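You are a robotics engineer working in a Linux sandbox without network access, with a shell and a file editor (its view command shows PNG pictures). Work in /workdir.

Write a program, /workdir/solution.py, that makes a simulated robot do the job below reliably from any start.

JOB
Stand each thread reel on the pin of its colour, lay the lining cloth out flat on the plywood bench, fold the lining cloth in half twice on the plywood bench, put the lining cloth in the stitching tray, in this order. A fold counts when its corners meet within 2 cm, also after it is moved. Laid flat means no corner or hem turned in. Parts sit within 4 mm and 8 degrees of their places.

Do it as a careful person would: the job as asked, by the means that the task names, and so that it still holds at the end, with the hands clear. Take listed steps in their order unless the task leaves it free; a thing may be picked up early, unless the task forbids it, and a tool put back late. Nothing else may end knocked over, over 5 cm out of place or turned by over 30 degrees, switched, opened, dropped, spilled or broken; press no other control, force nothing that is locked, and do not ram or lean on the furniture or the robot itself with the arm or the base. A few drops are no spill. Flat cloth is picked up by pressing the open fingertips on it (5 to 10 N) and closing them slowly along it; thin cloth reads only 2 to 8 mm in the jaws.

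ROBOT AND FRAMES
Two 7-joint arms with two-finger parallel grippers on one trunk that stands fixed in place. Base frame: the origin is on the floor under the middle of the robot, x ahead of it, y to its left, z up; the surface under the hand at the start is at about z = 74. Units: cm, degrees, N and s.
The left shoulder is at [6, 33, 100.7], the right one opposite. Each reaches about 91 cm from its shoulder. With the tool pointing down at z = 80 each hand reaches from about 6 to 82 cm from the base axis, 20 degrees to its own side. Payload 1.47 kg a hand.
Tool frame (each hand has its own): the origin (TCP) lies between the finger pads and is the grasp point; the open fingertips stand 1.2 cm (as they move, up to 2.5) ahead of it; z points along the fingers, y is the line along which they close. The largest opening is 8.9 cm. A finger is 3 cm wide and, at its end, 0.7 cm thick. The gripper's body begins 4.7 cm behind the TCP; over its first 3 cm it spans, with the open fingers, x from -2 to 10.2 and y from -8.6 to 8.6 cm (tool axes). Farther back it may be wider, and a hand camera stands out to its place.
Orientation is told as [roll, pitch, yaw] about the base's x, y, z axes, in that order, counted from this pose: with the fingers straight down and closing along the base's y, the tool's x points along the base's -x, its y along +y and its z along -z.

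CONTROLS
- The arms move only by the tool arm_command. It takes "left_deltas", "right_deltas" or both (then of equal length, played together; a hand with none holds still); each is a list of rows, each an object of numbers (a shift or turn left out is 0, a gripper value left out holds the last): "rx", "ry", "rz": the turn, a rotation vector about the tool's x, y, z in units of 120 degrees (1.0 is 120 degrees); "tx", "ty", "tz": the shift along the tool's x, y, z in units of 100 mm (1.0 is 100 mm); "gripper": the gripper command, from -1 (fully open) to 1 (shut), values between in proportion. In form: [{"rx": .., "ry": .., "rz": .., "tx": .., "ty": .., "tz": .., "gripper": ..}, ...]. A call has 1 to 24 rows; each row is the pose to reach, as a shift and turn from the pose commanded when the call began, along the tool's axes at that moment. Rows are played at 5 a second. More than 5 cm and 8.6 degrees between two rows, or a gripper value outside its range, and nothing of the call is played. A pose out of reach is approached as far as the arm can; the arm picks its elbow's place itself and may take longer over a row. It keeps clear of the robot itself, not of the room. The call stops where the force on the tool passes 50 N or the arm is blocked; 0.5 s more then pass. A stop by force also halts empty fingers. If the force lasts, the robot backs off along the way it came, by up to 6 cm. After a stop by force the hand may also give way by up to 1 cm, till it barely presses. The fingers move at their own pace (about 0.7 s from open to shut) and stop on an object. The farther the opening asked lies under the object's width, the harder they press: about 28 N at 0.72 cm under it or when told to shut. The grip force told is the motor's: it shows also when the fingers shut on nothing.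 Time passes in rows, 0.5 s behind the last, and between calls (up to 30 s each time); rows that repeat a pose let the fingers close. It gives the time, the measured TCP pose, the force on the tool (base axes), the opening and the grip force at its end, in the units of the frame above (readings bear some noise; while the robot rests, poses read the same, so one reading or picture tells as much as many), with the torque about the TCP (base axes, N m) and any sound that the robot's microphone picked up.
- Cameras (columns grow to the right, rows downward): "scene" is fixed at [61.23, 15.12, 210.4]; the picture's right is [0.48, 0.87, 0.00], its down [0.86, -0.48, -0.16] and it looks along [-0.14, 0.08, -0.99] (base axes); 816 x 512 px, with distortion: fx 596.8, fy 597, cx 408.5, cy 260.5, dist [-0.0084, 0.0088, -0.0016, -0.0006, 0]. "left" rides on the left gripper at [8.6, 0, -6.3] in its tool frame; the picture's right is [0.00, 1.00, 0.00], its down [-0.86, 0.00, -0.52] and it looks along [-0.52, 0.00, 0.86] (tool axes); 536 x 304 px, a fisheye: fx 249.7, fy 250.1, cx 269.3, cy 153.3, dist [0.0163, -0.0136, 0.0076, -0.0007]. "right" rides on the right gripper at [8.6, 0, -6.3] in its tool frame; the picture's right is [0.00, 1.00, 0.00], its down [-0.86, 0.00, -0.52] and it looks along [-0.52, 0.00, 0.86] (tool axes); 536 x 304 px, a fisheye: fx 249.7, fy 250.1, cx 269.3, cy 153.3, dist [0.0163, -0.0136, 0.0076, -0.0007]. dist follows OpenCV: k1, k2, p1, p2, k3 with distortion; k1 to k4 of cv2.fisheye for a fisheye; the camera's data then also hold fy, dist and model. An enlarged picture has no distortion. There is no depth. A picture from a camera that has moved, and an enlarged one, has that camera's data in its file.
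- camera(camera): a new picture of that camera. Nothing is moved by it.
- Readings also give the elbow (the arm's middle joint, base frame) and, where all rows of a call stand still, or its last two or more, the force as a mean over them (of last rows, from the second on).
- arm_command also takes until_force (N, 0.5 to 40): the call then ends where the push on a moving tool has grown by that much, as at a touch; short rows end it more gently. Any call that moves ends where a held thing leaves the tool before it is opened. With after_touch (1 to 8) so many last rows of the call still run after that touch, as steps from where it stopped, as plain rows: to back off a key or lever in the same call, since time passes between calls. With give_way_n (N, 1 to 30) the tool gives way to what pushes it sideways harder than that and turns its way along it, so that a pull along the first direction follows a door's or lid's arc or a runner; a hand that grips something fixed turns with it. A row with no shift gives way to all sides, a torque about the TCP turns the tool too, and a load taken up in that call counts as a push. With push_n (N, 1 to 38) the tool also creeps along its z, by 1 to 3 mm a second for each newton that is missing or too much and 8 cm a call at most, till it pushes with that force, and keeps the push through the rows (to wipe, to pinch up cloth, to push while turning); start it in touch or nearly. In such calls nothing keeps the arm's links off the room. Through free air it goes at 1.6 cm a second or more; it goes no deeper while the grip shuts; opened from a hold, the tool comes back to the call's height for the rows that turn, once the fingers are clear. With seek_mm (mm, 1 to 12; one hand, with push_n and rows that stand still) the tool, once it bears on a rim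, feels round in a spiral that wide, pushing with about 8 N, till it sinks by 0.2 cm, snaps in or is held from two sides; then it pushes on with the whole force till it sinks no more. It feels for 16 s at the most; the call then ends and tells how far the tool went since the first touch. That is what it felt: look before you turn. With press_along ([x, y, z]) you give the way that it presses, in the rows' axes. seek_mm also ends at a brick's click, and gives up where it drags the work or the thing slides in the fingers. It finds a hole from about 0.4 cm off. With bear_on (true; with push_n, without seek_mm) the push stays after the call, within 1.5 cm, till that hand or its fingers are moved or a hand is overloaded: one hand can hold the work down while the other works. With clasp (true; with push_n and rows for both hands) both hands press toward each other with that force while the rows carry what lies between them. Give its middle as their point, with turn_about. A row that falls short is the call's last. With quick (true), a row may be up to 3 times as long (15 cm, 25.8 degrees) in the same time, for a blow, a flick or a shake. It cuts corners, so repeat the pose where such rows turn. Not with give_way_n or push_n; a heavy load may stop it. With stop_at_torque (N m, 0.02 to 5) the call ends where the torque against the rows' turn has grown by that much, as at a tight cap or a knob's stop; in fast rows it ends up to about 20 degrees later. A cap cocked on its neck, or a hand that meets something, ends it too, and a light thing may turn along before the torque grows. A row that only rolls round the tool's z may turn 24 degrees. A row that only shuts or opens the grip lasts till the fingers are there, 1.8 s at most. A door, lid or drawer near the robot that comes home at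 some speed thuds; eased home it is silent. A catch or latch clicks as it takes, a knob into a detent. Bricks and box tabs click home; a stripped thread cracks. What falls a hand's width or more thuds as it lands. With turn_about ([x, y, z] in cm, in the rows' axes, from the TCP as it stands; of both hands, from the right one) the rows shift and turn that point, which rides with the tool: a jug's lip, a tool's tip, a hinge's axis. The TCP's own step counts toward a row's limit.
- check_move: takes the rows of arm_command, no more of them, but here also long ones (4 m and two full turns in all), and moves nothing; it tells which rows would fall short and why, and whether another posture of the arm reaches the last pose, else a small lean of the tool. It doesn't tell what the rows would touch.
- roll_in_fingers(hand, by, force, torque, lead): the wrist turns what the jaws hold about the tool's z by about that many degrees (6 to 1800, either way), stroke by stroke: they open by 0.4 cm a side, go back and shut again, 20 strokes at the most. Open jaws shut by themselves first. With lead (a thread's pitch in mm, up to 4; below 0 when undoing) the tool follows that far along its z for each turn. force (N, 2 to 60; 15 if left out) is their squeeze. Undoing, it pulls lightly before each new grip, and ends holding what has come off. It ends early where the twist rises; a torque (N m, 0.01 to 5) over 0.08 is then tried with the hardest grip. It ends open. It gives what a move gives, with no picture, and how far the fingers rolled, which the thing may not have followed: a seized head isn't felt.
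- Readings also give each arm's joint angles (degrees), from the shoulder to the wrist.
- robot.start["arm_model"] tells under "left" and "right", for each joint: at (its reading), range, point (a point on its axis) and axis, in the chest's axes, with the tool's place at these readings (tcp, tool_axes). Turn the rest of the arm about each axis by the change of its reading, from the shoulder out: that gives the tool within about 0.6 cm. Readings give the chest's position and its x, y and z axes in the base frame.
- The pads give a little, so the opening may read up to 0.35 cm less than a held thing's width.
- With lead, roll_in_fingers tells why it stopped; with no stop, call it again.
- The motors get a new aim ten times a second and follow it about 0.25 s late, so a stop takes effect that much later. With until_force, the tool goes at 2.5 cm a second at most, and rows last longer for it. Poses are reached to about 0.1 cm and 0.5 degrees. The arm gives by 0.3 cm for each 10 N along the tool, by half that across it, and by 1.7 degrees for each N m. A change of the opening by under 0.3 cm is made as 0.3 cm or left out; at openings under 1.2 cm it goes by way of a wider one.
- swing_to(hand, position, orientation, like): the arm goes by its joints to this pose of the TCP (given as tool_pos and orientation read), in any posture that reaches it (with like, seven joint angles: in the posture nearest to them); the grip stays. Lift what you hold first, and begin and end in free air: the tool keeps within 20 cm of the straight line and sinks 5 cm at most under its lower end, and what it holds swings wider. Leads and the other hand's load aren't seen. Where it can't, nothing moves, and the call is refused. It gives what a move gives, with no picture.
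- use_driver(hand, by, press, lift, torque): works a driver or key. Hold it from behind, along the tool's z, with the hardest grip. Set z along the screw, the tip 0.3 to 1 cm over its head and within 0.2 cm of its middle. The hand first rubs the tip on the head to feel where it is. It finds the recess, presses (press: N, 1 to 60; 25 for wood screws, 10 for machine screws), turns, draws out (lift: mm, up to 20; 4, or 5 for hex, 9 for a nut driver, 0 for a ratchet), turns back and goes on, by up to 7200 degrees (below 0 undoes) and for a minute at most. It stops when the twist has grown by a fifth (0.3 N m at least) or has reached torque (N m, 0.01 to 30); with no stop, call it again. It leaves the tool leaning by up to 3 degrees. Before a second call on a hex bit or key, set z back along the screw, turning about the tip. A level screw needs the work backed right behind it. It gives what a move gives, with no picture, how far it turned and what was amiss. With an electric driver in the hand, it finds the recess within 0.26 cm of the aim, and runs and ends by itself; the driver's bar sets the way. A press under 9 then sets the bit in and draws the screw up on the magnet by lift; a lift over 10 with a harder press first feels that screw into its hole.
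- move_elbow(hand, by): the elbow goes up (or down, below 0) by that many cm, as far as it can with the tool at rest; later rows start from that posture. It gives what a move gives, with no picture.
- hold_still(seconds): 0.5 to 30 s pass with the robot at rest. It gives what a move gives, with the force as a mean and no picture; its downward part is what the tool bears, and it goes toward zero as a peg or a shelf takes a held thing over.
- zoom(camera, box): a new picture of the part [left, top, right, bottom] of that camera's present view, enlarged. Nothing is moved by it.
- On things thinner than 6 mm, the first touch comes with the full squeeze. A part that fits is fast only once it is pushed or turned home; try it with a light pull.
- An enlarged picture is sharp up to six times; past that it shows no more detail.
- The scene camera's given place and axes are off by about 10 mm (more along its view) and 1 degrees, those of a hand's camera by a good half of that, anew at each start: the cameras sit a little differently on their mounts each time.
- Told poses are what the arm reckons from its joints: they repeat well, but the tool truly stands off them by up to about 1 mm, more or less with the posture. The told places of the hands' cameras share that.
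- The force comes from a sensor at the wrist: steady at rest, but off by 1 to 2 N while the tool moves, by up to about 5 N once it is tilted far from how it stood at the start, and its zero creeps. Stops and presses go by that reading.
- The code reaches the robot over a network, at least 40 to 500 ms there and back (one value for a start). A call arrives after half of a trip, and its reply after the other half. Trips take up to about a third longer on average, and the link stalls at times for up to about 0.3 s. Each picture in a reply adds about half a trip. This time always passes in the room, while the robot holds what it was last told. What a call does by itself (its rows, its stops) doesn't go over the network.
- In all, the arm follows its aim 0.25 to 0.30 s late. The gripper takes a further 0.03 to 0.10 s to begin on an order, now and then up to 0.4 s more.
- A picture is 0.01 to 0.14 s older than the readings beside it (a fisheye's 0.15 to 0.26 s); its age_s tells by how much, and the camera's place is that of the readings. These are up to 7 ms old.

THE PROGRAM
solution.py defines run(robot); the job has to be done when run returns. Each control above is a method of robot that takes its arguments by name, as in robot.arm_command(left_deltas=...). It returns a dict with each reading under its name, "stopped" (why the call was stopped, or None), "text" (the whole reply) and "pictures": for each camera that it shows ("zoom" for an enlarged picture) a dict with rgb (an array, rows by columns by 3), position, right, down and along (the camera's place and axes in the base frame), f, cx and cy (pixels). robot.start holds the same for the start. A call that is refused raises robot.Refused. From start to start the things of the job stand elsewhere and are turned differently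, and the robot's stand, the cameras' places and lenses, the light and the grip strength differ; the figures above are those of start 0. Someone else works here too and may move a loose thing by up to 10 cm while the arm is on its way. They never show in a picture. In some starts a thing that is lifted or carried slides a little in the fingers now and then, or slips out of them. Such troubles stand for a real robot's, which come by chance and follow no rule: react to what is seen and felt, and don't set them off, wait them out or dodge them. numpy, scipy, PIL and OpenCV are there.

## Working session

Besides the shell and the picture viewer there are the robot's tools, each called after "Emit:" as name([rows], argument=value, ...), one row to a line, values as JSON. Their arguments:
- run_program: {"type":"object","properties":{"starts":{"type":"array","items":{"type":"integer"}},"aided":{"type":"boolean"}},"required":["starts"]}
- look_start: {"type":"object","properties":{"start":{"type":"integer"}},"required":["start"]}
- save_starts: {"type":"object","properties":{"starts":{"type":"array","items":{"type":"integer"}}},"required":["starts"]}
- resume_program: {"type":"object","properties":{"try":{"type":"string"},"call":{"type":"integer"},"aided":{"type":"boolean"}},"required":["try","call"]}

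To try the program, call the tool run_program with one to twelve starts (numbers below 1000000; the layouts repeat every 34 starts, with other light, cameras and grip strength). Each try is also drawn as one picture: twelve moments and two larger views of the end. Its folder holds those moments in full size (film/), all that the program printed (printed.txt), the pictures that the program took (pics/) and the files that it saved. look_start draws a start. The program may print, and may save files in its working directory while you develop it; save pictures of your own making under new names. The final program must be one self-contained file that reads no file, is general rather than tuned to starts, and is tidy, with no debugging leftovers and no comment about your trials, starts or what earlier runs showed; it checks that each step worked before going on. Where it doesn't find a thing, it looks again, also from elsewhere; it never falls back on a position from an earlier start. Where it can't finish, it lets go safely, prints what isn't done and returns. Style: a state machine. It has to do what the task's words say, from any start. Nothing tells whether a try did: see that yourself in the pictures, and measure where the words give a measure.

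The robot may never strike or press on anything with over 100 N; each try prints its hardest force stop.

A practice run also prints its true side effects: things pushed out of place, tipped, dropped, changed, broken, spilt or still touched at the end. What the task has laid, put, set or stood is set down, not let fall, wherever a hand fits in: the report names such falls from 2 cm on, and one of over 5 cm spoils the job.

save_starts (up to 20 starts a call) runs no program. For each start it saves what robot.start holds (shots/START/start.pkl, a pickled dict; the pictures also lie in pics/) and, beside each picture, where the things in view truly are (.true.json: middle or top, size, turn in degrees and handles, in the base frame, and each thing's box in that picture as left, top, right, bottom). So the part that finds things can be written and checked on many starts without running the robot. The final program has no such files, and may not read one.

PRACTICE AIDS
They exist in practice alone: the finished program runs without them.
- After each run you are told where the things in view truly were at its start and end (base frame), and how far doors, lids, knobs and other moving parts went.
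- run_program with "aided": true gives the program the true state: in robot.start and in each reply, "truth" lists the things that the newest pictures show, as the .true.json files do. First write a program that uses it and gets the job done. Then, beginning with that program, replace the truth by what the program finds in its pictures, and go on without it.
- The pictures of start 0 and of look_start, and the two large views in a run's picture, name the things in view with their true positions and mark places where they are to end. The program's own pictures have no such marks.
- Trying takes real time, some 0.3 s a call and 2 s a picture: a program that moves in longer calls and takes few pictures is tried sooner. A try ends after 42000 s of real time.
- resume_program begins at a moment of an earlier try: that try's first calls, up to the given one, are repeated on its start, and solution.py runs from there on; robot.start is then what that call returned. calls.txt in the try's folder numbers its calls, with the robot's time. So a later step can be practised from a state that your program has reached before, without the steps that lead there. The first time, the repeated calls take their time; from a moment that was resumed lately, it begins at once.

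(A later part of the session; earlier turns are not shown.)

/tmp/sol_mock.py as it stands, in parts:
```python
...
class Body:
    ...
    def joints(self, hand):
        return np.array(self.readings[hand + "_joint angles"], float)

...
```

```bash
cd /workdir; cat exp/wlib.py exp/slib.py; grep -v '^MOMENTS\[' exp/res.py | cut -c1-200; echo; cat exp/plib.py | cut -c1-200
```

```text
from PIL import Image
_shots=[]
def _add(r,tag):
    s=min(400/r.shape[1],300/r.shape[0]); im=np.zeros((300,400,3),np.uint8); r=cv2.resize(r,None,fx=s,fy=s,interpolation=cv2.INTER_AREA)[:300,:400]; im[:r.shape[0],:r.shape[1]]=r
    cv2.putText(im,tag,(4,16),0,.5,(255,255,0),1); _shots.append(im); sheet()
def snap(j,hand,tag='',box=(148,110,388,290)):
    r=j.body.call('zoom',camera=hand,box=list(box))['pictures']['zoom']['rgb']; _add(np.clip(255*(r/255.)**.8,0,255).astype(np.uint8),tag)
def snap_at(j,hand,point,tag='',half=60):
    v=j.place.view(hand,j.body.call('camera',camera=hand)['pictures'][hand]); c=v.pixels(np.array(point,float),anywhere=True); c=np.clip(c,[half*4/3,half],[535-half*4/3,303-half])
    snap(j,hand,tag,[int(x) for x in(c[0]-half*4/3,c[1]-half,c[0]+half*4/3,c[1]+half)])
def snap_scene(j,tag=''):
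    c=j.cloth.rim; _add(j.place.look_closer(at(c[::5,None]+4*spokes(8),74.)).picture['rgb'],tag)
def sheet(n=4):
    s=_shots+[0*_shots[0]]*(-len(_shots)%n)
    Image.fromarray(np.vstack([np.hstack(s[k:k+n]) for k in range(0,len(s),n)])).save('sheet.png')
def CT(j): return np.array(cloth_truth(j.body)['own_corners'])
def note(j,tag):
    C=CT(j); log('NOTE',tag,f'S {length(C[:,None]-C).max():.1f}',' '.join(','.join(f'{v:.1f}' for v in c) for c in C),cloth_truth(j.body)['top_z'],[j.body.opening(h) for h in HANDS])
def scooping(turn,spot,z,opening):
    """the lower finger's tip at a spot"""
    y=turn.axes[:,1]; y=y*np.sign(y[2])
    return turn.touching(at(spot+opening/2*y[:2],z),opening)
def goto(j,hand,poses,opening=6.):
    r=j.body.best_route(hand,[(k,p if isinstance(p,list) else [p]) for k,p in enumerate(poses)],opening,j.place.blocks()); j.body.travel(r,j.place.overall(80.)); return r
def ruck(j,hand,spot,sweep,op,to,force):
    b=j.body; pinch=Pinch(spot,sweep,op,force,most_tilt=7)
    R=j.cloth_routes({hand:j.pinch_options(hand,[pinch],way(0.),lambda p,t:[(0.,[])])}); j.approach(R); turn=R[0].note[1]
    aims,heights=j.press({hand:R[0].note},{hand:op}); z=heights[hand]
    steps=[(o,z) for o in(op,*np.linspace(op,to,round(1.5+1.6*(op-to))),to)]+[(to+.4,z+.8),(to+1.,z+2.),(to+1.5,z+4.),(to+1.5,z+7.),(to+1.5,z+10)]
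    b.check(b.play({hand:[(pinch.pose(turn,o,h),o) for o,h in steps]},aims))
def strokes(j,grips,plan,rise,tags=True):
    """plan: for each hand the (from,to) openings of its strokes"""
    b=j.body; aims,heights=j.press(grips,{h:plan[h][0][0] for h in grips}); tracks={}
    n=len(next(iter(plan.values())))
    for k in range(n):
        for h,(pinch,turn) in grips.items():
            op,to=plan[h][k]; z=heights[h]; steps=[]
            if k: was=plan[h][k-1][1]; steps=[(was,BENCH_Z+.3),(was+.5,BENCH_Z+.9),((was+op)/2,BENCH_Z+1.1),(op,BENCH_Z+1.1),(op,BENCH_Z+1.1),(op,BENCH_Z+.4),(op,z)]
            steps+=[(o,z) for o in(op,*np.linspace(op,to,8),to)]
            tracks[h]=[(pinch.pose(turn,o,y),o) for o,y in steps]
        b.check(b.play(tracks,aims)); aims={h:t[-1][0] for h,t in tracks.items()}
        if tags: snap(j,'right',f'stroke {k}',(168,130,368,280)); note(j,'stroke')
    for h,(pinch,turn) in grips.items():
        to=plan[h][-1][1]; tracks[h]=[(pinch.pose(turn,o,BENCH_Z+y),o) for o,y in[(to,.3),(to,rise),(to,rise),*[(o,rise) for o in np.linspace(to,0,6)],(0,rise),(0,rise)]]
    b.check(b.play(tracks,aims)); j.holding=dict(grips)
    if tags: snap(j,'right','shut',(168,130,368,280)); snap(j,'left','shut',(168,130,368,280)); note(j,'shut')

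def look(j,tag):
    nxt=j.enter(j.look_at_cloth); note(j,tag); snap_scene(j,tag); return nxt
def about_anchor(turn,anchor,inward,opening,cant):
    pose=turn.leaning(cant*inward); y=pose.axes[:,1]; y=y*np.sign(y[:2]@inward)
    return pose.to(anchor-opening/2*y-tip_ahead(opening)*pose.axes[:,2])
def push(j,over=2.1,force=4.):
    C=j.cloth.corners; M=side_middles(C); k=int(np.argmin(M[:,0])); along=unit(C[k-1]-C[k-2]); inward=unit(M[k-2]-M[k])
    dist=M[k][0]-(j.place.corner[0]-over); gap=1.2
    pinch=Pinch(M[k-2]+(1.5+gap)*inward,along,8.,force,most_tilt=7)
    R=cheapest(j.cloth_routes({h:j.slide_options(h,[pinch],-(dist/inward[0]+gap)*inward)}) for h in HANDS)
    j.slide(R)
def scoop(j,depth=3.6,cant=28.,force=6.,lean=30.,back_cant=0.):
    b=j.body; C=j.cloth.corners; M=side_middles(C); k=int(np.argmin(M[:,0])); u=across(unit(C[k-3]-C[k])); span=length(M[k-2]-M[k])
    A=at(M[k]+depth*u,BENCH_Z+.3); c=math.cos(math.radians(cant)); o0=(depth+.8)*c; o1=(depth-.3)*c
    bay=j.place.tray.place(TRAY_BAY); hang=span-depth+1.5; R=None
    for _,back,gate,quarter in sorted(j.entries(A[:2],-u),key=lambda e:length(e[2]-A[:2])+25*(e[3]==1)):
        half,over=TRAY_BAY_HALF[quarter%2],(SEATED_TOP_Z if quarter==1 else TRAY_RIM_Z)+6.5
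        goal=bay-(half-depth-min(3.,2*half-span-2.5))*back; plans=[]
        path=[(gate-2*back,SEATED_TOP_Z+hang,0.),(gate-2*back,BENCH_Z+hang+.5,10.),(gate-9*back,over+3,lean),(bay+(half-6.5)*back,over+1,lean),(goal+2.5*back,TRAY_FLOOR_Z+4.,lean),(goal,TRAY_FLOOR_Z+1.,lean)]
        for h in HANDS:
            opts=[]
            for side,tilt,other in itertools.product((90,-90),(0,10,-10,20,-20),(0,1)):
                turn=b.arm[h].unwound(Pose.tilted(A,bearing(u)+side,0.)); sw=wrap(bearing(-back)-bearing(-u)); sw-=360*np.sign(sw)*other
                if tilt: continue
                g=about_anchor(turn,A,u,o0,cant); up=about_anchor(turn,A,u,0.,0.)
                keys=[g.shifted([3.,0,0]).at_height(TRAVEL_Z),g.shifted(-3*g.axes[:,2]),g,up,up.shifted(at(1.*u,5.)),up.shifted(at(6*u,hang)),up.shifted(at(8*u,hang+7.))]
                keys+=[Pose(A,turn.heading+sw,tuple(-l*back)).touching(at(p,z)) for p,z,l in path]
                opened=keys[-1].touching(at(goal+0*back,TRAY_FLOOR_Z+1.),3.)
                opts.append((abs(sw)/20,keys+[opened,opened.at_height(TRAVEL_Z)],turn))
            plans.append(j.cloth_routes({h:opts}))
        R=cheapest(plans)
        if R: break
    if not R: log('NOTE no route'); return
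    r,=R; h=r.hand; turn=r.note; K=r.keys; j.place.park(OTHER[h]); j.place.go(r)
    b.move({h:K[1],'open':{h:o0}}); free=b.force(h)[2]; b.move({h:K[2]},speed=4.); log('NOTE push',b.force(h)[2]-free); snap(j,h,'down')
    A2=A-UP*ARM_GIVE*max(force-(b.force(h)[2]-free),-5)
    def rows(a,bb,n,A=A2): return [(about_anchor(turn,A,u,o,cc),o) for o,cc in np.linspace(a,bb,n)]
    t=rows((o0,cant),(o0,cant),2)+rows((o0,cant),(o1,cant),4)+rows((o1,cant),(o1,back_cant),7)
    b.check(b.play({h:t},{h:K[2]})); snap(j,h,f'upright F{b.force(h)[2]-free:.0f}'); note(j,'upright')
    t2=rows((o1,back_cant),(.8,0),7)+rows((.5,0),(0,0),4,A+.2*UP)
    b.check(b.play({h:t2},{h:t[-1][0]})); snap(j,h,f'w{b.opening(h)}'); note(j,'shut'); j.holding={h:None}
    b.attempt({h:K[4],'speed':6.},*[{h:p} for p in K[5:7]],speed=10.); snap(j,h,'hang',(108,40,428,280)); note(j,'hang')
    b.attempt(*[{h:p} for p in K[7:-2]],speed=10.); snap(j,h,'in',(108,40,428,280)); note(j,'in')
    j.release({h:K[-3]},{h:K[-2]},3.)

MOMENTS={'035_54:214': {'cams': {'scene': [[0.22043299486759615, -0.3550772660483711, 0.4424832158203254, 0.3586561301137584, 0.9675744669912706, -0.2493565285961421, 0.18512200081490748], [4.89481401
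class _Proxy:
    def __init__(s,r,start): s._r,s.start=r,start
    def __getattr__(s,k): return getattr(s._r,k)
def resumed(robot):
    st=dict(robot.start); st.update(robot.hold_still(seconds=.5)); pics={}
    for c in('left','right','scene'):
        r=robot.camera(camera=c); pics[c]=r['pictures'][c]
    st['pictures']=pics; st['truth']=r.get('truth',[])
    name=Q.get('m') or min(MOMENTS,key=lambda k:abs(MOMENTS[k]['t']+2-st['time_s'])); M=MOMENTS[name]; log('MOMENT',name,st['time_s'])
    global find_bench,_t0
    _t0=_time.time()
    fb=find_bench; find_bench=lambda v:np.array(M['corner'])
    j=Job(_Proxy(robot,st)); p=j.place; find_bench=fb
    for c,(e,w) in M['cams'].items(): p.cameras[c].error=np.array(e); p.cameras[c].wood=np.array(w,np.float32)
    p.doubt=0.; p.tray=Frame(np.array(M['tray'][:2]),M['tray'][2]); p.board=M['board'] and Frame(np.array(M['board'][:2]),M['board'][2])
    for t in truth(j.body,'stitching tray'):
        if 'centre' in t and length(np.array(t['centre'][:2])-p.tray.centre)>1.5: log('TRAY MOVED',t)
    for c,t in zip(COLOURS,truth(j.body,'thread reel')):
        if t['centre'][2]>78.5: p.seated=set(COLOURS)
        else: p.standing[c]=np.array(t['centre'])+[0,0,2.8]
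    _json.dump({k:v for k,v in M.items() if k!='t'},open('calib.json','w'))
    j.begin_cloth(); _cloth[0]=1
    return name,j
def CT(j): return np.array(cloth_truth(j.body)['own_corners'])
def run(robot):
    try: experiment(*resumed(robot))
    except _Watchdog: print('WATCHDOG')
    except Exception: log('CRASH',_tb.format_exc()); print(_tb.format_exc()[-600:])

CELL=37.1/26
def pinch_trial(j,name,k,plan,finish,force=10.,inset=1.5,pics=False):
    b=j.body; p=j.place; j.cloth=p.cloth_outline()
    ends,half=j.middle_line(j.crease); line=unit(ends[1]-ends[0]); sw=across(line); ends=ends+k*CELL*sw
    pinches=[Pinch(ends[0]+inset*line,sw,plan[0][0],force,most_tilt=7),Pinch(ends[1]-2.*line,sw,plan[0][0],force,most_tilt=28)]
    plans=[]
    for pair in(pinches,pinches[::-1]):
        o={}
        for h,q in zip(HANDS,pair):
            def onward(q,t):
                if q is pinches[0] and finish[0] in('neck','neckp'):
                    if way(t.heading)@line<0: return
                    n=Pose.tilted(t.pos,t.heading,finish[1]); yield 0.,[n.touching(at(q.spot-1.5*line,74.5),4.),n.touching(at(q.spot-1.5*line,82.),4.)]
                else: yield 0.,[t.touching(at(q.spot,75.)),t.touching(at(q.spot,82.))]
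            o[h]=j.pinch_options(h,[q],line,onward)
        plans.append(j.cloth_routes(o))
    R=cheapest(plans)
    if not R: log('NOTE no route',name); return False
    hem=[r.hand for r in R if r.note[0] is pinches[0]][0]
    j.approach(R); grips={r.hand:r.note for r in R}; C0=CT(j)
    s0=(C0[:,:2]-ends[0])@sw; order=np.argsort(s0); mid=C0[:,:2].mean(0)@sw+k*CELL*(1)
    def measure(tag):
        C=CT(j); d=((C[:,:2]-C0[:,:2])@sw)[order]; at_=b.pose(hem).tips[:2]@sw-mid
        a=[d[0]-at_,d[1]-at_,-(d[2]-at_),-(d[3]-at_)]
        return f"{tag} [{a[0]:.1f} {a[1]:.1f} | {a[2]:.1f} {a[3]:.1f}] hand{at_:+.2f} w {b.opening(hem):.2f}/{b.opening(OTHER[hem]):.2f}"
    out=[]
    aims,heights=j.press(grips,dict.fromkeys(grips,plan[0][0])); tracks={}
    def go(stepsof,check=True):
        nonlocal aims
        tracks={h:stepsof(h,*grips[h]) for h in grips}; r=b.play(tracks,aims); aims={h:t[-1][0] for h,t in tracks.items()}
        if r['stopped']:
            log('NOTE stop',r['stopped'][:70]); aims={h:b.pose(h) for h in grips}; return False
        return True
    def row(q,t,o,z): return q.pose(t,o,z),o
    for n,(op,to) in enumerate(plan):
        def steps(h,q,t):
            z=heights[h]; s=[]
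            if n: was=plan[n-1][1]; s=[(was,BENCH_Z+.3),(was+.5,BENCH_Z+.9),(op,BENCH_Z+1.1),(op,BENCH_Z+1.1),(op,BENCH_Z+.4),(op,z)]
            s+=[(o,z) for o in(op,*np.linspace(op,to,max(4,round(1.5+1.5*(op-to)))),to)]
            return [row(q,t,*x) for x in s]
        go(steps)
        for h,(q,t) in list(grips.items()):
            off=(b.pose(h).tips[:2]-q.spot)@q.sweep; grips[h]=(replace(q,spot=q.spot+off*q.sweep),t)
    out.append(measure('ruck')); to=plan[-1][1]
    if pics: snap(j,hem,name+' ruck',(168,130,368,280))
    def closing(frm,z,n=6): return [*[(o,z) for o in np.linspace(frm,0,n)],(0,z),(0,z)]
    if finish[0]=='rise':
        if not go(lambda h,q,t:[row(q,t,*x) for x in[(to,BENCH_Z+.2),*closing(to,BENCH_Z+finish[1])[1:]]]): go(lambda h,q,t:[row(q,t,*x) for x in closing(to,BENCH_Z+finish[1])])
    elif finish[0]=='press':
        go(lambda h,q,t:[row(q,t,*x) for x in[*[(o,heights[h]) for o in np.linspace(to,.5,6)],(0,BENCH_Z+.2),(0,BENCH_Z+.3),(0,BENCH_Z+.3)]])
    else:
        _,tilt,depth=finish; q,t=grips[hem]; n=Pose.tilted(t.pos,t.heading,tilt); c=math.cos(math.radians(tilt))
        q2=replace(q,spot=q.spot+(depth-1.5*c-inset)*line)
        def steps(h,q,t):
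            if h!=hem: return [row(q,t,to,heights[h])]*11
            return [row(q,t,to,BENCH_Z+.3),row(q,t,to+.8,BENCH_Z+.9)]+[(q.pose(t,to+.8,BENCH_Z+.9).blend(q2.pose(n,to+.8,BENCH_Z+.9),s).raised(.6*math.sin(math.pi*s)),to+.8) for s in np.linspace(0,1,9
        if not go(steps): go(lambda h,q,t:steps(h,q,t)[1:])
        keep=grips[hem]; grips[hem]=(q2,n)
        if pics: snap(j,hem,name+' tilted',(168,130,368,280))
        go(lambda h,q,t:[row(q,t,*x) for x in(closing(to+.8,BENCH_Z+.35,8) if h==hem else [*[(o,heights[h]) for o in np.linspace(to,.5,7)],(0,BENCH_Z+.2),(0,BENCH_Z+.3),(0,BENCH_Z+.3)])])
    out.append(measure('shut'))
    if pics: snap(j,hem,name+' shut',(168,130,368,280))
    b.attempt({**{h:b.pose(h).raised(5.) for h in grips},'wait':.4},speed=8.); out.append(measure('lift'))
    if pics: snap(j,hem,name+' lift',(168,130,368,280))
    log('NOTE',name,k,*out)
    b.attempt({h:b.pose(h).raised(-4.) for h in grips},speed=8.)
    if finish[0]=='neck':
        grips[hem]=keep; b.attempt({'open':{hem:4.}},{hem:keep[0].pose(keep[1],4.,75.)})
    flatten(j,grips,2+(len(plan)>2))
    return True
def flatten(j,grips,count):
    b=j.body; first={h:min(max(b.opening(h),0.),4.) if b.opening(h)>2 else 0. for h in grips}
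    aims,heights=j.press(grips,first)
    for n in range(count+1):
        tracks={}
        for h,(q,t) in grips.items():
            z=heights[h]; o0=3.6 if n else max(first[h],1.3)
            s=[(8.6,BENCH_Z+.8),(o0,BENCH_Z+1.),(o0,BENCH_Z+1.),(o0,BENCH_Z+.3),(o0,z)] if n else []
            s+=[(o,z) for o in np.linspace(o0,8.6,6)]+[(8.6,z)]
            if n==count: s+=[(8.6,y) for y in(z+1,z+4,z+8,z+12)]
            tracks[h]=[(q.pose(t,o,y),o) for o,y in s]
        r=b.play(tracks,aims); aims={h:(b.pose(h) if r['stopped'] else t[-1][0]) for h,t in tracks.items()}
    b.attempt({h:b.pose(h).at_height(TRAVEL_Z) for h in grips})
```

```bash
cd /workdir; for r in 036 037 038 039 040 041 042 043 044 045 046 047 048 049 050 051 052 053 054 057 058 059 060 061 062 063 064; do echo "== $r"; grep -hE "NOTE|PINCH" runs/${r}_start54/log.txt | sed -E 's/spot \[[^]]*\] //; s/lean \[[^]]*\] //; s/ridge (True|False) //' | cut -c1-110 | head -9; done | head -190
```

```text
== 036
== 037
== 038
  PINCH right in 90 open 5.5 F 15.0 h180 -> w 0.19
  PINCH left in 90 open 5.5 F 15.0 h0 -> w 0.19
== 039
== 040
NOTE {'ostep': 0.08, 'oforce': 25.0}
    for h in grips: log('NOTE',h,np.round(grips[h][1].lean),*o[h],sep=' | ')
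== 041
NOTE {'ostep': 0.08, 'oforce': 25.0}
NOTE | right | [16.  0.] | w5.89 F26 in23% | w3.26 F2 in53% | w1.34 F4 in-19% | w0.26 F0 in206%
NOTE | left | [0. 0.] | w5.7 F21 in78% | w2.75 F2 in95% | w1.31 F2 in139% | w0.19 F-0 in190%
NOTE z [74.3 79. ]
NOTE {'ostep': 0.0, 'oforce': 25.0}
NOTE | right | [-0. -0.] | w5.76 F18 in100% | w2.72 F19 in93% | w1.41 F17 in70% | w0.26 F2 in123%
NOTE | left | [-7. -0.] | w5.76 F22 in38% | w3.01 F20 in34% | w1.15 F17 in154% | w0.19 F0 in439%
NOTE z [78.6 79. ]
== 042
  PINCH right in 90 cant -1.8 open 5.5 F 15.0 h180 -> w 0.26
  PINCH left in 90 cant 1.1 open 5.5 F 15.0 h0 -> w 0.26
NOTE F2 S 24.6 36.9,27.9,74.1 50.4,7.3,74.6 37.6,23.3,74.4 36.6,27.1,74.1
== 043
  PINCH left in 90 cant 0.0 open 5.9 F 15.0 h0 -> w 0.29
NOTE pinched S 37.5 37.5,28.6,74.1 39.3,-8.7,74.1 39.8,-8.8,74.1 37.4,28.1,74.1
NOTE down S 19.5 37.5,28.6,74.1 49.3,13.1,75.2 39.6,20.0,74.8 37.4,28.1,74.1
NOTE F2 S 19.6 37.5,28.6,74.1 49.3,13.0,75.2 37.7,28.7,75.3 37.4,28.1,74.1
== 044
  PINCH right in 90 cant 0.0 open 5.5 F 15.0 h180 -> w 0.19
  PINCH left in 90 cant 0.0 open 5.5 F 15.0 h0 -> w 0.38
NOTE pinched S 36.3 37.0,28.2,74.1 38.8,-8.1,74.2 37.4,-4.7,74.3 36.9,27.8,74.1
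NOTE down S 24.7 37.0,28.2,74.1 52.5,9.1,76.7 37.4,25.7,74.6 36.9,27.8,74.1
NOTE F2 S 23.4 37.0,28.2,74.1 52.9,11.5,76.9 37.5,29.1,76.3 36.9,27.8,74.1
== 045
NOTE|right|w5.76 a7 s12 f-2|w3.68 a5 s11 f-1|w2.5 a7 s14 f-7|w1.63 a6 s15 f-8|w0.26 a1 s0 f-1
NOTE|left|w5.6 a12 s3 f3|w3.58 a9 s5 f-2|w2.37 a11 s2 f-2|w1.41 a14 s1 f-2|w0.26 a-0 s-0 f-0
NOTE pinched S 36.0 37.1,28.1,74.1 38.7,-7.9,74.2 37.5,-4.8,74.3 37.0,27.7,74.1
NOTE down S 25.4 37.1,28.1,74.1 52.1,7.6,74.1 37.6,25.7,74.6 37.0,27.7,74.1
NOTE F2 S 25.1 37.1,28.1,74.1 52.0,7.9,74.1 37.8,28.1,76.5 37.0,27.7,74.1
== 046
  PINCH right in 90 open 5.5 F 20.0 h180 -> w 0.19
  PINCH left in 90 open 5.5 F 20.0 h0 -> w 0.38
NOTE pinched S 34.5 36.9,28.1,74.1 38.9,-6.3,74.1 37.5,-4.8,74.5 36.8,27.7,74.1
NOTE up S 31.9 36.9,28.1,74.1 47.7,-1.9,74.1 37.4,3.3,84.1 36.8,27.7,74.1
NOTE down S 17.2 36.9,28.1,74.1 47.1,14.3,75.8 37.5,25.7,74.7 36.8,27.7,74.1
NOTE F2 S 17.0 36.9,28.1,74.1 47.0,14.9,75.4 38.0,29.3,75.8 36.8,27.6,74.1
== 047
NOTE start S 37.9 37.5,29.1,74.1 37.3,-8.7,74.1 37.4,-8.8,74.1 37.4,28.7,74.1
  PINCH right in 90 open 6.0 F 34.0 h180 -> w 0.26
NOTE F34.0 o6.0 i1.2 w 0.26 dy [-1.7  2.5  2.7 -2.3] up dy [-1.7  2.3  3.2 -3.3] dx [-1.3 -1.5 -2.  -2. ]
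NOTE after [[-1.3, -1.5], [-1.0, 1.6], [-1.7, 2.2], [-1.7, -2.6]]
  PINCH right in 90 open 6.0 F 24.0 h180 -> w 0.19
NOTE F24.0 o6.0 i1.2 w 0.19 dy [-1.   1.7  2.8 -1.7] up dy [-1.   1.4  2.4 -2.9] dx [-0.9 -1.4 -1.5 -1.8]
NOTE after [[-0.8, -0.7], [-1.3, 1.0], [-1.4, 2.0], [-1.6, -2.5]]
  PINCH right in 90 open 6.0 F 14.0 h180 -> w 0.29
NOTE F14.0 o6.0 i1.2 w 0.29 dy [-2.2 -0.2 -0.3 -3. ] up dy [-3.9 -0.4 -0.5 -5.3] dx [-1.9  0.   0.  -0.8]
== 048
NOTE start S 37.9 37.5,29.1,74.1 37.3,-8.7,74.1 37.4,-8.8,74.1 37.4,28.7,74.1
== 049
NOTE start S 37.9 37.5,29.1,74.1 37.3,-8.7,74.1 37.4,-8.8,74.1 37.4,28.7,74.1
  PINCH right in 90 open 8.0 F 30.0 h-0 -> w 0.29
  PINCH left in 90 open 8.0 F 30.0 h-0 -> w 0.45
NOTE dy [-2.3  3.2  4.3 -3.4] [1.5 0.6 0.  0.7]
NOTE hung S 4.0 39.5,25.9,74.1 40.3,24.7,74.1 38.3,26.6,75.7 38.1,27.4,76.0
NOTE down S 3.1 39.1,17.5,74.2 39.6,17.4,74.1 37.7,15.0,74.1 37.9,15.5,74.1
NOTE F2 S 3.1 39.1,17.4,74.2 39.6,17.4,74.1 37.7,15.0,74.1 37.9,15.5,74.1
== 050
NOTE|(30.0, 1.2, 0, 1.4)|w6.1 F9 t6.0 b4.5|w4.3 F15 t6.5 b4.3|w2.8 F22 t6.5 b4.3|w1.2 F27 t6.4 b4.3|w8.3 F8 t3
    log('NOTE',(f,ins,tilt,rows),*o,sep='|'); b.move({h:b.pose(h).raised(3.5) for h in ps})
== 051
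NOTE z-0.1 w8.0 F5 t0.1 b0.1 74.5 494.1 1.4
NOTE z-0.4 w8.1 F10 t0.1 b0.1 74.5 495.2 4.1
NOTE z-0.4 w8.1 F10 t0.1 b0.1 74.5 498.0 3.5
NOTE z-0.7 w8.1 F15 t0.2 b0.2 74.6 499.6 6.2
NOTE z-1.0 w8.2 F19 t0.2 b0.2 74.7 500.7 8.6
NOTE z-1.0 w8.2 F19 t0.2 b0.2 74.7 503.4 9.3
NOTE z-1.0 w6.9 F20 t1.5 b1.4 75.6 504.9 6.9
NOTE z-1.0 w6.1 F19 t2.1 b2.1 76.1 506.3 5.7
== 052
NOTE z-0.1 w7.4 F9 t0.5 b0.5 74.8 498.7 right w7.36 F9 tip0.27 left w7.01 F4 tip0.29
NOTE z-0.9 w7.2 F16 t2.0 b2.0 75.8 500.4 right w7.17 F16 tip0.17 left w7.07 F11 tip0.22
NOTE z-0.9 w5.5 F14 t4.3 b4.3 76.8 502.4 right w5.47 F14 tip0.15 left w5.44 F10 tip0.24
NOTE z-0.8 w3.9 F14 t5.1 b5.1 77.3 503.5 right w3.87 F14 tip0.19 left w3.68 F11 tip0.24
NOTE z-0.7 w2.6 F14 t5.5 b5.4 77.3 504.8 right w2.56 F14 tip0.24 left w2.4 F11 tip0.26
NOTE z-0.7 w1.3 F15 t6.5 b5.4 77.3 506.6 right w1.34 F15 tip0.25 left w1.47 F12 tip0.22
NOTE z-0.6 w0.4 F12 t7.7 b5.5 77.4 512.9 right w0.38 F12 tip0.30 left w0.38 F12 tip0.25
NOTE z0.2 w0.3 F3 t8.4 b5.5 77.5 514.0 right w0.35 F3 tip0.30 left w0.35 F0 tip0.35
NOTE up [-4.7   5.1   6.2  -6.71]
== 053
NOTE start S 37.9 37.5,29.1,74.1 37.3,-8.7,74.1 37.4,-8.8,74.1 37.4,28.7,74.1
NOTE w [0.38, 0.35]
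NOTE dy [-1.8  2.3  2.3 -2.3] [1.5 1.2 1.2 1.3]
NOTE hung S 3.2 39.1,25.7,74.1 40.0,24.4,74.1 39.2,24.7,74.2 39.1,27.4,74.8
NOTE down S 1.4 39.3,17.5,74.1 39.9,17.4,74.1 39.0,16.3,74.1 39.3,16.8,74.3
NOTE F2 S 1.4 39.4,17.5,74.2 39.9,17.4,74.1 39.0,16.3,74.1 39.3,16.8,74.3
== 054
NOTE start S 1.4 [[-0.5, -0.0], [-0.4, 0.5], [0.7, -0.4], [0.2, -0.1]] [74.2 74.1 74.1 74.3] [39.4 17. ]
NOTE w0.61 S 1.3 [[-0.5, -0.0], [-0.4, 0.5], [0.6, -0.4], [0.2, -0.1]] [74.2 74.1 74.1 74.3] [39.4 16.9]
NOTE down S 1.2 [[-0.3, 0.0], [-0.3, 0.4], [0.6, -0.4], [-0.0, -0.0]] [74.7 74.7 74.7 74.9] [ 42.8 -30.8]
NOTE D S 1.2 [[-0.3, 0.0], [-0.3, 0.4], [0.6, -0.4], [0.0, -0.1]] [74.7 74.7 74.7 74.9] [ 42.8 -30.8]
== 057
NOTE start S 37.9 37.5,29.1,74.1 37.3,-8.7,74.1 37.4,-8.8,74.1 37.4,28.7,74.1 74.5 [3.46, 3.52]
NOTE [[37.28 10.22]
NOTE ruck S 33.0 36.2,26.9,74.1 35.9,-6.0,74.1 36.0,-6.1,74.1 36.2,26.5,74.1 77.1 [3.46, 5.44]
NOTE before S 33.0 36.2,26.9,74.1 35.9,-6.0,74.1 36.0,-6.1,74.1 36.2,26.5,74.1 77.1 [3.46, 5.95]
NOTE in S 33.0 36.2,26.9,74.1 35.9,-5.9,74.1 36.0,-6.1,74.1 36.2,26.4,74.1 76.9 [3.46, 5.95]
NOTE shut S 33.0 36.3,26.8,74.1 35.9,-5.9,74.1 36.0,-6.2,74.1 36.2,26.3,74.1 76.4 [3.46, 0.16]
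NOTE up S 32.7 36.3,26.8,74.1 35.9,-5.9,74.1 32.5,-3.6,74.1 35.4,22.5,74.1 84.4 [3.46, 0.16]
== 058
NOTE start S 37.9 37.5,29.1,74.1 37.3,-8.7,74.1 37.4,-8.8,74.1 37.4,28.7,74.1 74.5 [3.46, 3.52]
NOTE stroke S 33.4 37.7,27.1,74.1 37.1,-6.2,74.1 37.2,-6.3,74.1 37.6,26.6,74.1 77.2 [4.19, 4.03]
NOTE stroke S 29.3 37.8,25.2,74.1 37.1,-4.0,74.1 37.2,-4.1,74.1 37.7,24.8,74.1 78.4 [4.19, 4.29]
== 059
NOTE start S 37.9 37.5,29.1,74.1 37.3,-8.7,74.1 37.4,-8.8,74.1 37.4,28.7,74.1 74.5 [3.46, 3.52]
NOTE stroke S 33.5 37.9,27.2,74.1 37.1,-6.2,74.1 37.2,-6.3,74.1 37.8,26.8,74.1 77.2 [4.13, 4.22]
NOTE stroke S 29.4 38.1,25.4,74.1 37.2,-3.9,74.1 37.3,-4.0,74.1 38.0,25.0,74.1 78.0 [4.19, 4.19]
== 060
NOTE start S 37.9 37.5,29.1,74.1 37.3,-8.7,74.1 37.4,-8.8,74.1 37.4,28.7,74.1 74.5 [3.46, 3.52]
NOTE stroke S 33.6 37.9,27.2,74.1 37.3,-6.3,74.1 37.4,-6.4,74.1 37.8,26.7,74.1 77.2 [4.22, 4.19]
NOTE stroke S 29.4 37.9,25.3,74.1 37.3,-4.0,74.1 37.5,-4.1,74.1 37.8,24.9,74.1 78.4 [4.16, 4.19]
NOTE shut S 28.9 37.7,25.3,74.1 37.2,-3.5,74.1 37.3,-3.6,74.1 37.7,24.8,74.1 78.4 [1.44, 1.47]
NOTE end S 33.8 38.0,27.4,74.1 37.3,-6.2,74.1 37.5,-6.4,74.1 37.9,27.0,74.2 77.0 [8.67, 8.67]
== 061
NOTE start S 37.9 37.5,29.1,74.1 37.3,-8.7,74.1 37.4,-8.8,74.1 37.4,28.7,74.1 74.5 [3.46, 3.52]
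NOTE stroke S 33.6 37.9,27.2,74.1 37.2,-6.3,74.1 37.4,-6.4,74.1 37.8,26.8,74.1 77.3 [4.22, 4.22]
NOTE off right 0.28
NOTE off left -0.16
NOTE stroke S 29.9 37.9,25.5,74.1 37.3,-4.2,74.1 37.4,-4.4,74.1 37.9,25.1,74.1 78.2 [4.64, 4.64]
NOTE off right 0.18
NOTE off left -0.14
NOTE up S 29.9 37.8,25.5,74.1 37.2,-4.3,74.1 37.4,-4.4,74.1 37.8,25.1,74.1 78.2 [5.15, 5.25]
NOTE up S 28.8 37.7,26.1,74.1 37.0,-2.7,74.1 37.1,-2.7,74.1 37.5,25.6,74.1 78.4 [0.32, 0.32]
== 062
NOTE V1 0 ruck [4.0 4.0 | 4.2 4.0] hand-0.28 w 2.56/2.62 shut [4.0 4.0 | 5.7 4.1] hand-0.24 w 0.38/0.29 lift [
NOTE after S 33.7 38.0,27.3,74.1 38.3,-6.2,74.1 38.5,-6.4,74.1 37.6,26.4,74.1 77.7 [8.58, 8.61]
NOTE V2 4 ruck [0.2 -0.1 | 4.1 4.2] hand+0.89 w 2.62/2.59 shut [1.8 1.5 | 5.2 4.3] hand+0.91 w 0.32/0.38 lift 
NOTE after S 32.4 38.8,23.2,74.1 39.8,-6.5,74.1 39.8,-6.5,74.2 40.0,25.9,74.1 78.4 [8.58, 8.58]
NOTE V3 -4 ruck [4.0 3.8 | 2.1 2.9] hand+2.00 w 4.22/4.29 shut [1.7 0.5 | 2.2 3.1] hand+2.03 w 0.16/0.38 lift 
NOTE after S 29.5 38.8,23.0,74.1 42.7,-4.0,74.1 43.0,-4.9,74.2 39.5,24.4,74.1 78.8 [3.65, 3.55]
== 063
NOTE | V2 | [-0.5 -0.4] w6.78 F8 | [-0.4 -0.4] w6.72 F1 STOP | [2.  1.8] w1.31 | up [3.2 0. ] w1.31
NOTE end S 31.4 0.2,-0.0,0.0 -30.2,-7.8,0.0 -11.1,-3.9,0.1 -0.2,0.0,0.0 533 [31.68 21.05 25.44 22.33]
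== 064
NOTE | V2 | [-0.4 -0.2] w6.85 F6 | [-0.3 -0.2] w6.75 F2 STOP | [1.5 1.3] w1.34 | up [2.7 0.1] w1.41
NOTE end S 29.9 0.2,-0.0,0.0 -29.7,-0.8,0.4 -11.3,-2.6,0.2 -0.2,0.0,0.0 500 [20.5  29.74 21.92 29.62]
```

```bash
cd /workdir; cat dev/lib.py | head -60; sed -n 1,143p src/d_view.py | grep -n "def \|class " ; sed -n '/def tones_at/,/^$/p;/^def tones/,/^$/p' src/d_view.py; sed -n '/    def play/,/    def raise_elbow/p' src/c_body.py | head -120
```

```text
import glob,sys,os,time,re
from common import *
from mont import montage
for _f in sorted(glob.glob('/workdir/src/*.py')): exec(compile(open(_f).read(),_f,'exec'))
np.set_printoptions(precision=2,suppress=True,linewidth=170)
def calls(run): return {j['n']:j for j in map(json.loads,open(f'/workdir/runs/{run}/joints.jsonl'))}
def run_views(run):
    """call number -> View, with that run's calibration"""
    D=f'/workdir/runs/{run}'; J=calls(run); cal=json.load(open(D+'/calib.json')) if os.path.exists(D+'/calib.json') else None
    cams={c:Camera(c,loadpic(f'{D}/pics/000_{c}.png')) for c in('scene','left','right')}
    if cal:
        for c in cams: cams[c].error=np.array((cal['cams'][c][0]+[0])[:7])
    fs=sorted((f for f in glob.glob(D+'/pics/*.png') if not os.path.basename(f).startswith('000')),key=lambda f:int(os.path.basename(f).split('_')[0]))
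    ns=[n for n,j in J.items() if j['control'] in('camera','zoom')][:len(fs)]
    class L(dict):
        def __missing__(s,n):
            v=View(cams[n],loadpic(f'{D}/pics/000_{n}.png')) if isinstance(n,str) else View(cams[J[n]['args']['camera']],loadpic(fs[ns.index(n)])); s[n]=v
            prev=[j for k,j in J.items() if not isinstance(n,str) and k<n and 'left_width' in j]
            if prev:
                for h in HANDS:
                    c,r=Arm(h,[0,0,100.7]).balls(np.array([prev[-1][h+'_joint angles']]),prev[-1][h+'_width']); v.balls+=list(zip(c[0],r))
            return v
    V=L(); V.ns=ns; V.J=J; V.cams=cams; V.cal=cal; return V
5:def tones(rgb):
11:class Camera:
14:    def __init__(self, name, picture):
24:class Grid:
27:    def __init__(self, low, high, cell):
31:    def place(self, cells):
34:    def points(self, z):
37:    def read(self, values, xy):
43:class View:
46:    def __init__(self, camera, picture, balls=()):
55:    def position(self):
59:    def axes(self):
62:    def pixels(self, points, anywhere=False):
82:    def tones_at(self, points):
89:    def hidden(self, points, more_balls=()):
99:    def slant(self, point):
103:    def slid(self, points, z):
109:def ring_mean(values, inner, outer, cell):
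116:def peaks(score, least, apart):
122:def fit_circle(view, centre, radius):
def tones(rgb):
    """Logarithmic lightness, redness and blueness: a colour cast only shifts them."""
    red, green, blue = np.moveaxis(np.log(np.asarray(rgb, np.float32) + 8.0), -1, 0)
    return np.stack([(red + green + blue) / 3, red - green, blue - green], -1)

    def tones_at(self, points):
        """The tones seen toward points, counted from the bench's; NaN outside the picture."""
        pixels = self.pixels(points).astype(np.float32)
        lookup = np.nan_to_num(pixels).reshape(-1, pixels.shape[-2], 2)
        rgb = cv2.remap(self.rgb, lookup, None, cv2.INTER_LINEAR).reshape(*pixels.shape[:-1], 3)
        return tones(rgb) - self.camera.wood + 0 * pixels[..., :1]

    def play(self, tracks, aims=None, **options):
        """Plays lists of (pose, opening), a list for each hand, and returns the last reply. Hands
        that press on something go on from the aims that they were last given."""
        count = len(next(iter(tracks.values())))
        aims = aims or {h: self.pose(h) for h in tracks}
        for first in range(0, count, 24):
            rows = {h + "_deltas": self.rows(t[first - 1][0] if first else aims[h], t[first:first + 24])
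                    for h, t in tracks.items()}
            reply = self.call("arm_command", **rows, **options)
            if reply["stopped"]:
                break
        return reply

    @staticmethod
    def rows(now, track):
        back = now.axes.T
        rows = []
        for pose, opening in track:
            shift = back @ (pose.pos - now.pos) / 10.0
            turn = Rotation.from_matrix(back @ pose.axes).as_rotvec(degrees=True) / 120.0
            row = dict(zip(("tx", "ty", "tz", "rx", "ry", "rz"), map(float, (*shift, *turn))))
            if opening is not None:
                row["gripper"] = float(np.clip(1.0 - 2.0 * opening / MAX_OPENING, -1.0, 1.0))
            rows.append(row)
        return rows

    def attempt(self, *legs, speed=22.0, **options):
        """Goes through legs and returns the last reply. A leg maps hands to poses and may hold
        "speed" (cm/s), "open" (hands to openings) and "wait" (seconds at its end)."""
        hands = [h for h in HANDS if any(h in leg or h in leg.get("open", {}) for leg in legs)]
        last = {h: self.pose(h) for h in hands}
        tracks = {h: [] for h in hands}
        for leg in legs:
            goal = {h: leg.get(h, last[h]) for h in hands}
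            count = max(steps_needed(last[h], goal[h], leg.get("speed", speed) / 5.0, 7.5) for h in hands)
            for h in hands:
                poses = between([last[h], goal[h]], [count]) + [goal[h]] * round(5 * leg.get("wait", 0))
                tracks[h] += [(pose, leg.get("open", {}).get(h)) for pose in poses]
            last = goal
        return self.play(tracks, **options)

    def move(self, *legs, **options):
        """The same for a move that must not be stopped."""
        self.check(self.attempt(*legs, **options))
```

```bash
cd /workdir; python - <<'E'
import json,numpy as np
for s in (32,18):
    last=None
    for l in open(f'runs/074_start{s}/joints.jsonl'):
        j=json.loads(l)
        for t in j.get('truth',[]):
            if t['name']=='reel board':
                c=(*t['centre'][:2],t.get('yaw',t.get('turn')))
                if last and (abs(c[0]-last[0])+abs(c[1]-last[1])>.15): print(s,j['n'],j['control'],last,c,j.get('left_tool_pos'))
                last=c
E
for s in 9 5; do awk '/STATE fold_again/{f=1} f' runs/074_start$s/log.txt | grep -v camera | cut -c1-150 | sed -n '11,22p'; done; grep -h "MISFIT" runs/074_start12/log.txt runs/074_start23/log.txt | awk '$2<1.7'
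```

```text
32 170 arm_command (47.3, 54.0, -86.0) (47.4, 50.3, -77.0) [37.96, 42.71, 76.65]
18 118 arm_command (46.4, 32.8, -87.0) (46.5, 30.8, -81.0) [62.85, 26.32, 76.94]
18 122 arm_command (46.5, 30.8, -81.0) (46.3, 30.6, -81.0) [31.28, 24.4, 80.62]
18 183 arm_command (46.4, 30.7, -81.0) (46.3, 31.1, -80.0) [50.24, 26.38, 77.18]
18 321 arm_command (46.3, 31.1, -80.0) (48.0, 31.6, -79.0) [61.89, 24.4, 76.92]
  #128 [318.9s real 699 cpu 10] arm_c  L [37.65 19.77 76.67] h-2 l[ 0. -3.] w0.4 F[0.4 0.4 0.3] T[-0.09 -0.02  0.01]
      C 30.1,23.0,76.3 30.5,23.6,74.1 28.8,-18.7,74.1 29.2,-18.3,74.2 0.46 76.3
  PINCH left spot [37.64 19.67] in -91 ridge False open 5.9 F 20.0 h-1 lean [ 0. -0.] -> w 0.4
  #129 [323.9s real 730 cpu 10] arm_c  L [ 37.71 -12.64  79.74] h-0 l[-0.  0.] w0.4 F[-0.1  0.6 -0.3] T[-0.12  0.02  0.01]
      C 29.4,-10.6,79.0 29.9,-9.7,76.3 28.8,-18.7,74.1 29.2,-18.3,74.2 0.25 79.2
  #130 [326.3s real 742 cpu 10] arm_c {'until_force': 15.0} L [ 37.84 -14.95  77.36] h0 l[ 0. -0.] w0.44 F[-0.1  1.3  3.2] T[-0.04  0.06 -0.01]
      C 29.5,-13.0,76.7 30.1,-11.8,74.5 28.8,-18.7,74.1 29.2,-18.3,74.2 0.24 76.9
  #131 [328.6s real 752 cpu 10] arm_c  L [ 37.64 -15.06  76.98] h0 l[-0. -0.] w2.97 F[ 0.   0.5 -0.1] T[-0.08  0.01  0.  ]
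      C 29.6,-14.0,77.1 29.7,-11.7,75.2 28.8,-18.7,74.1 29.2,-18.3,74.2 0.24 77.1
  #132 [331.2s real 759 cpu 10] arm_c  L [ 37.71 -15.05  91.04] h-0 l[-0.  0.] w2.97 F[ 0.   0.3 -0.4] T[-0.06  0.01  0.01]
      C 29.5,-14.1,77.0 29.2,-11.5,74.5 28.8,-18.7,74.1 29.2,-18.3,74.2 0.24 77.0
STATE look_at_cloth
  #209 [481.4s real 1154 cpu 15] arm_c  L [37.17 19.7  76.75] h0 l[-0. -3.] w0.56 F[ 0.2 -0.2  0.5] T[ 0.06 -0.03 -0.  ]
      C 28.1,24.4,74.1 26.6,-12.7,74.1 26.7,-12.7,74.8 28.7,23.9,74.2 0.48 76.7
  PINCH left spot [37.18 19.72] in -90 ridge False open 5.9 F 20.0 h0 lean [0. 0.] -> w 0.56
  #210 [485.6s real 1190 cpu 15] arm_c  L [37.06 -6.99 79.74] h1 l[0. 0.] w0.53 F[ 0.  -0.4  0.2] T[ 0.07  0.   -0.01]
      C 29.3,-2.1,74.4 26.6,-12.7,74.1 26.7,-12.7,74.9 29.5,-2.4,75.4 0.26 79.6
  #211 [487.8s real 1208 cpu 15] arm_c {'until_force': 15.0} L [37.   -9.36 77.22] h1 l[ 0. -0.] w0.56 F[-0.1 -0.1  1. ] T[ 0.05  0.   -0.01]
      C 28.0,-4.5,74.5 26.6,-12.7,74.1 26.8,-12.7,75.0 28.4,-5.1,75.0 0.25 77.0
  #212 [490.9s real 1228 cpu 15] arm_c  L [37.08 -9.42 77.06] h1 l[ 0. -0.] w3.01 F[-0.1 -0.4  0.3] T[ 0.06  0.03 -0.01]
      C 27.2,-5.8,74.8 26.6,-12.7,74.1 26.8,-12.7,75.0 27.3,-6.8,75.9 0.25 76.7
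  #213 [493.3s real 1239 cpu 15] arm_c  L [37.04 -9.31 91.07] h1 l[0. 0.] w3.01 F[-0.3 -0.4  0.5] T[ 0.07  0.06 -0.01]
      C 27.0,-5.7,74.5 26.6,-12.7,74.1 26.7,-12.7,75.0 27.2,-6.7,75.8 0.25 76.5
STATE look_at_cloth
  MISFIT 0.97 15.34 21.54 bare -0.6
  MISFIT 0.88 15.32 21.55 bare -0.6
  MISFIT 1.06 15.69 21.11 bare 0.6
  MISFIT 0.82 15.97 21.54 bare 0.5
  MISFIT 0.44 15.80 21.65 bare 0.5
  MISFIT 1.48 16.04 21.22 bare -1.4
  MISFIT 1.59 16.01 21.28 bare -1.4
  MISFIT 1.15 15.85 20.76 bare -1.9
  MISFIT 0.76 16.07 22.26 bare -1.6
  MISFIT 0.74 16.15 22.24 bare -1.6
  MISFIT 1.35 16.04 21.89 bare 0.8
  MISFIT 1.60 16.16 21.93 bare 0.7
  MISFIT 1.58 16.25 21.24 bare -1.8
  MISFIT 1.65 16.29 21.33 bare -1.9
  MISFIT 0.64 15.86 22.14 bare 0.4
  MISFIT 0.58 15.80 22.08 bare 0.4
```

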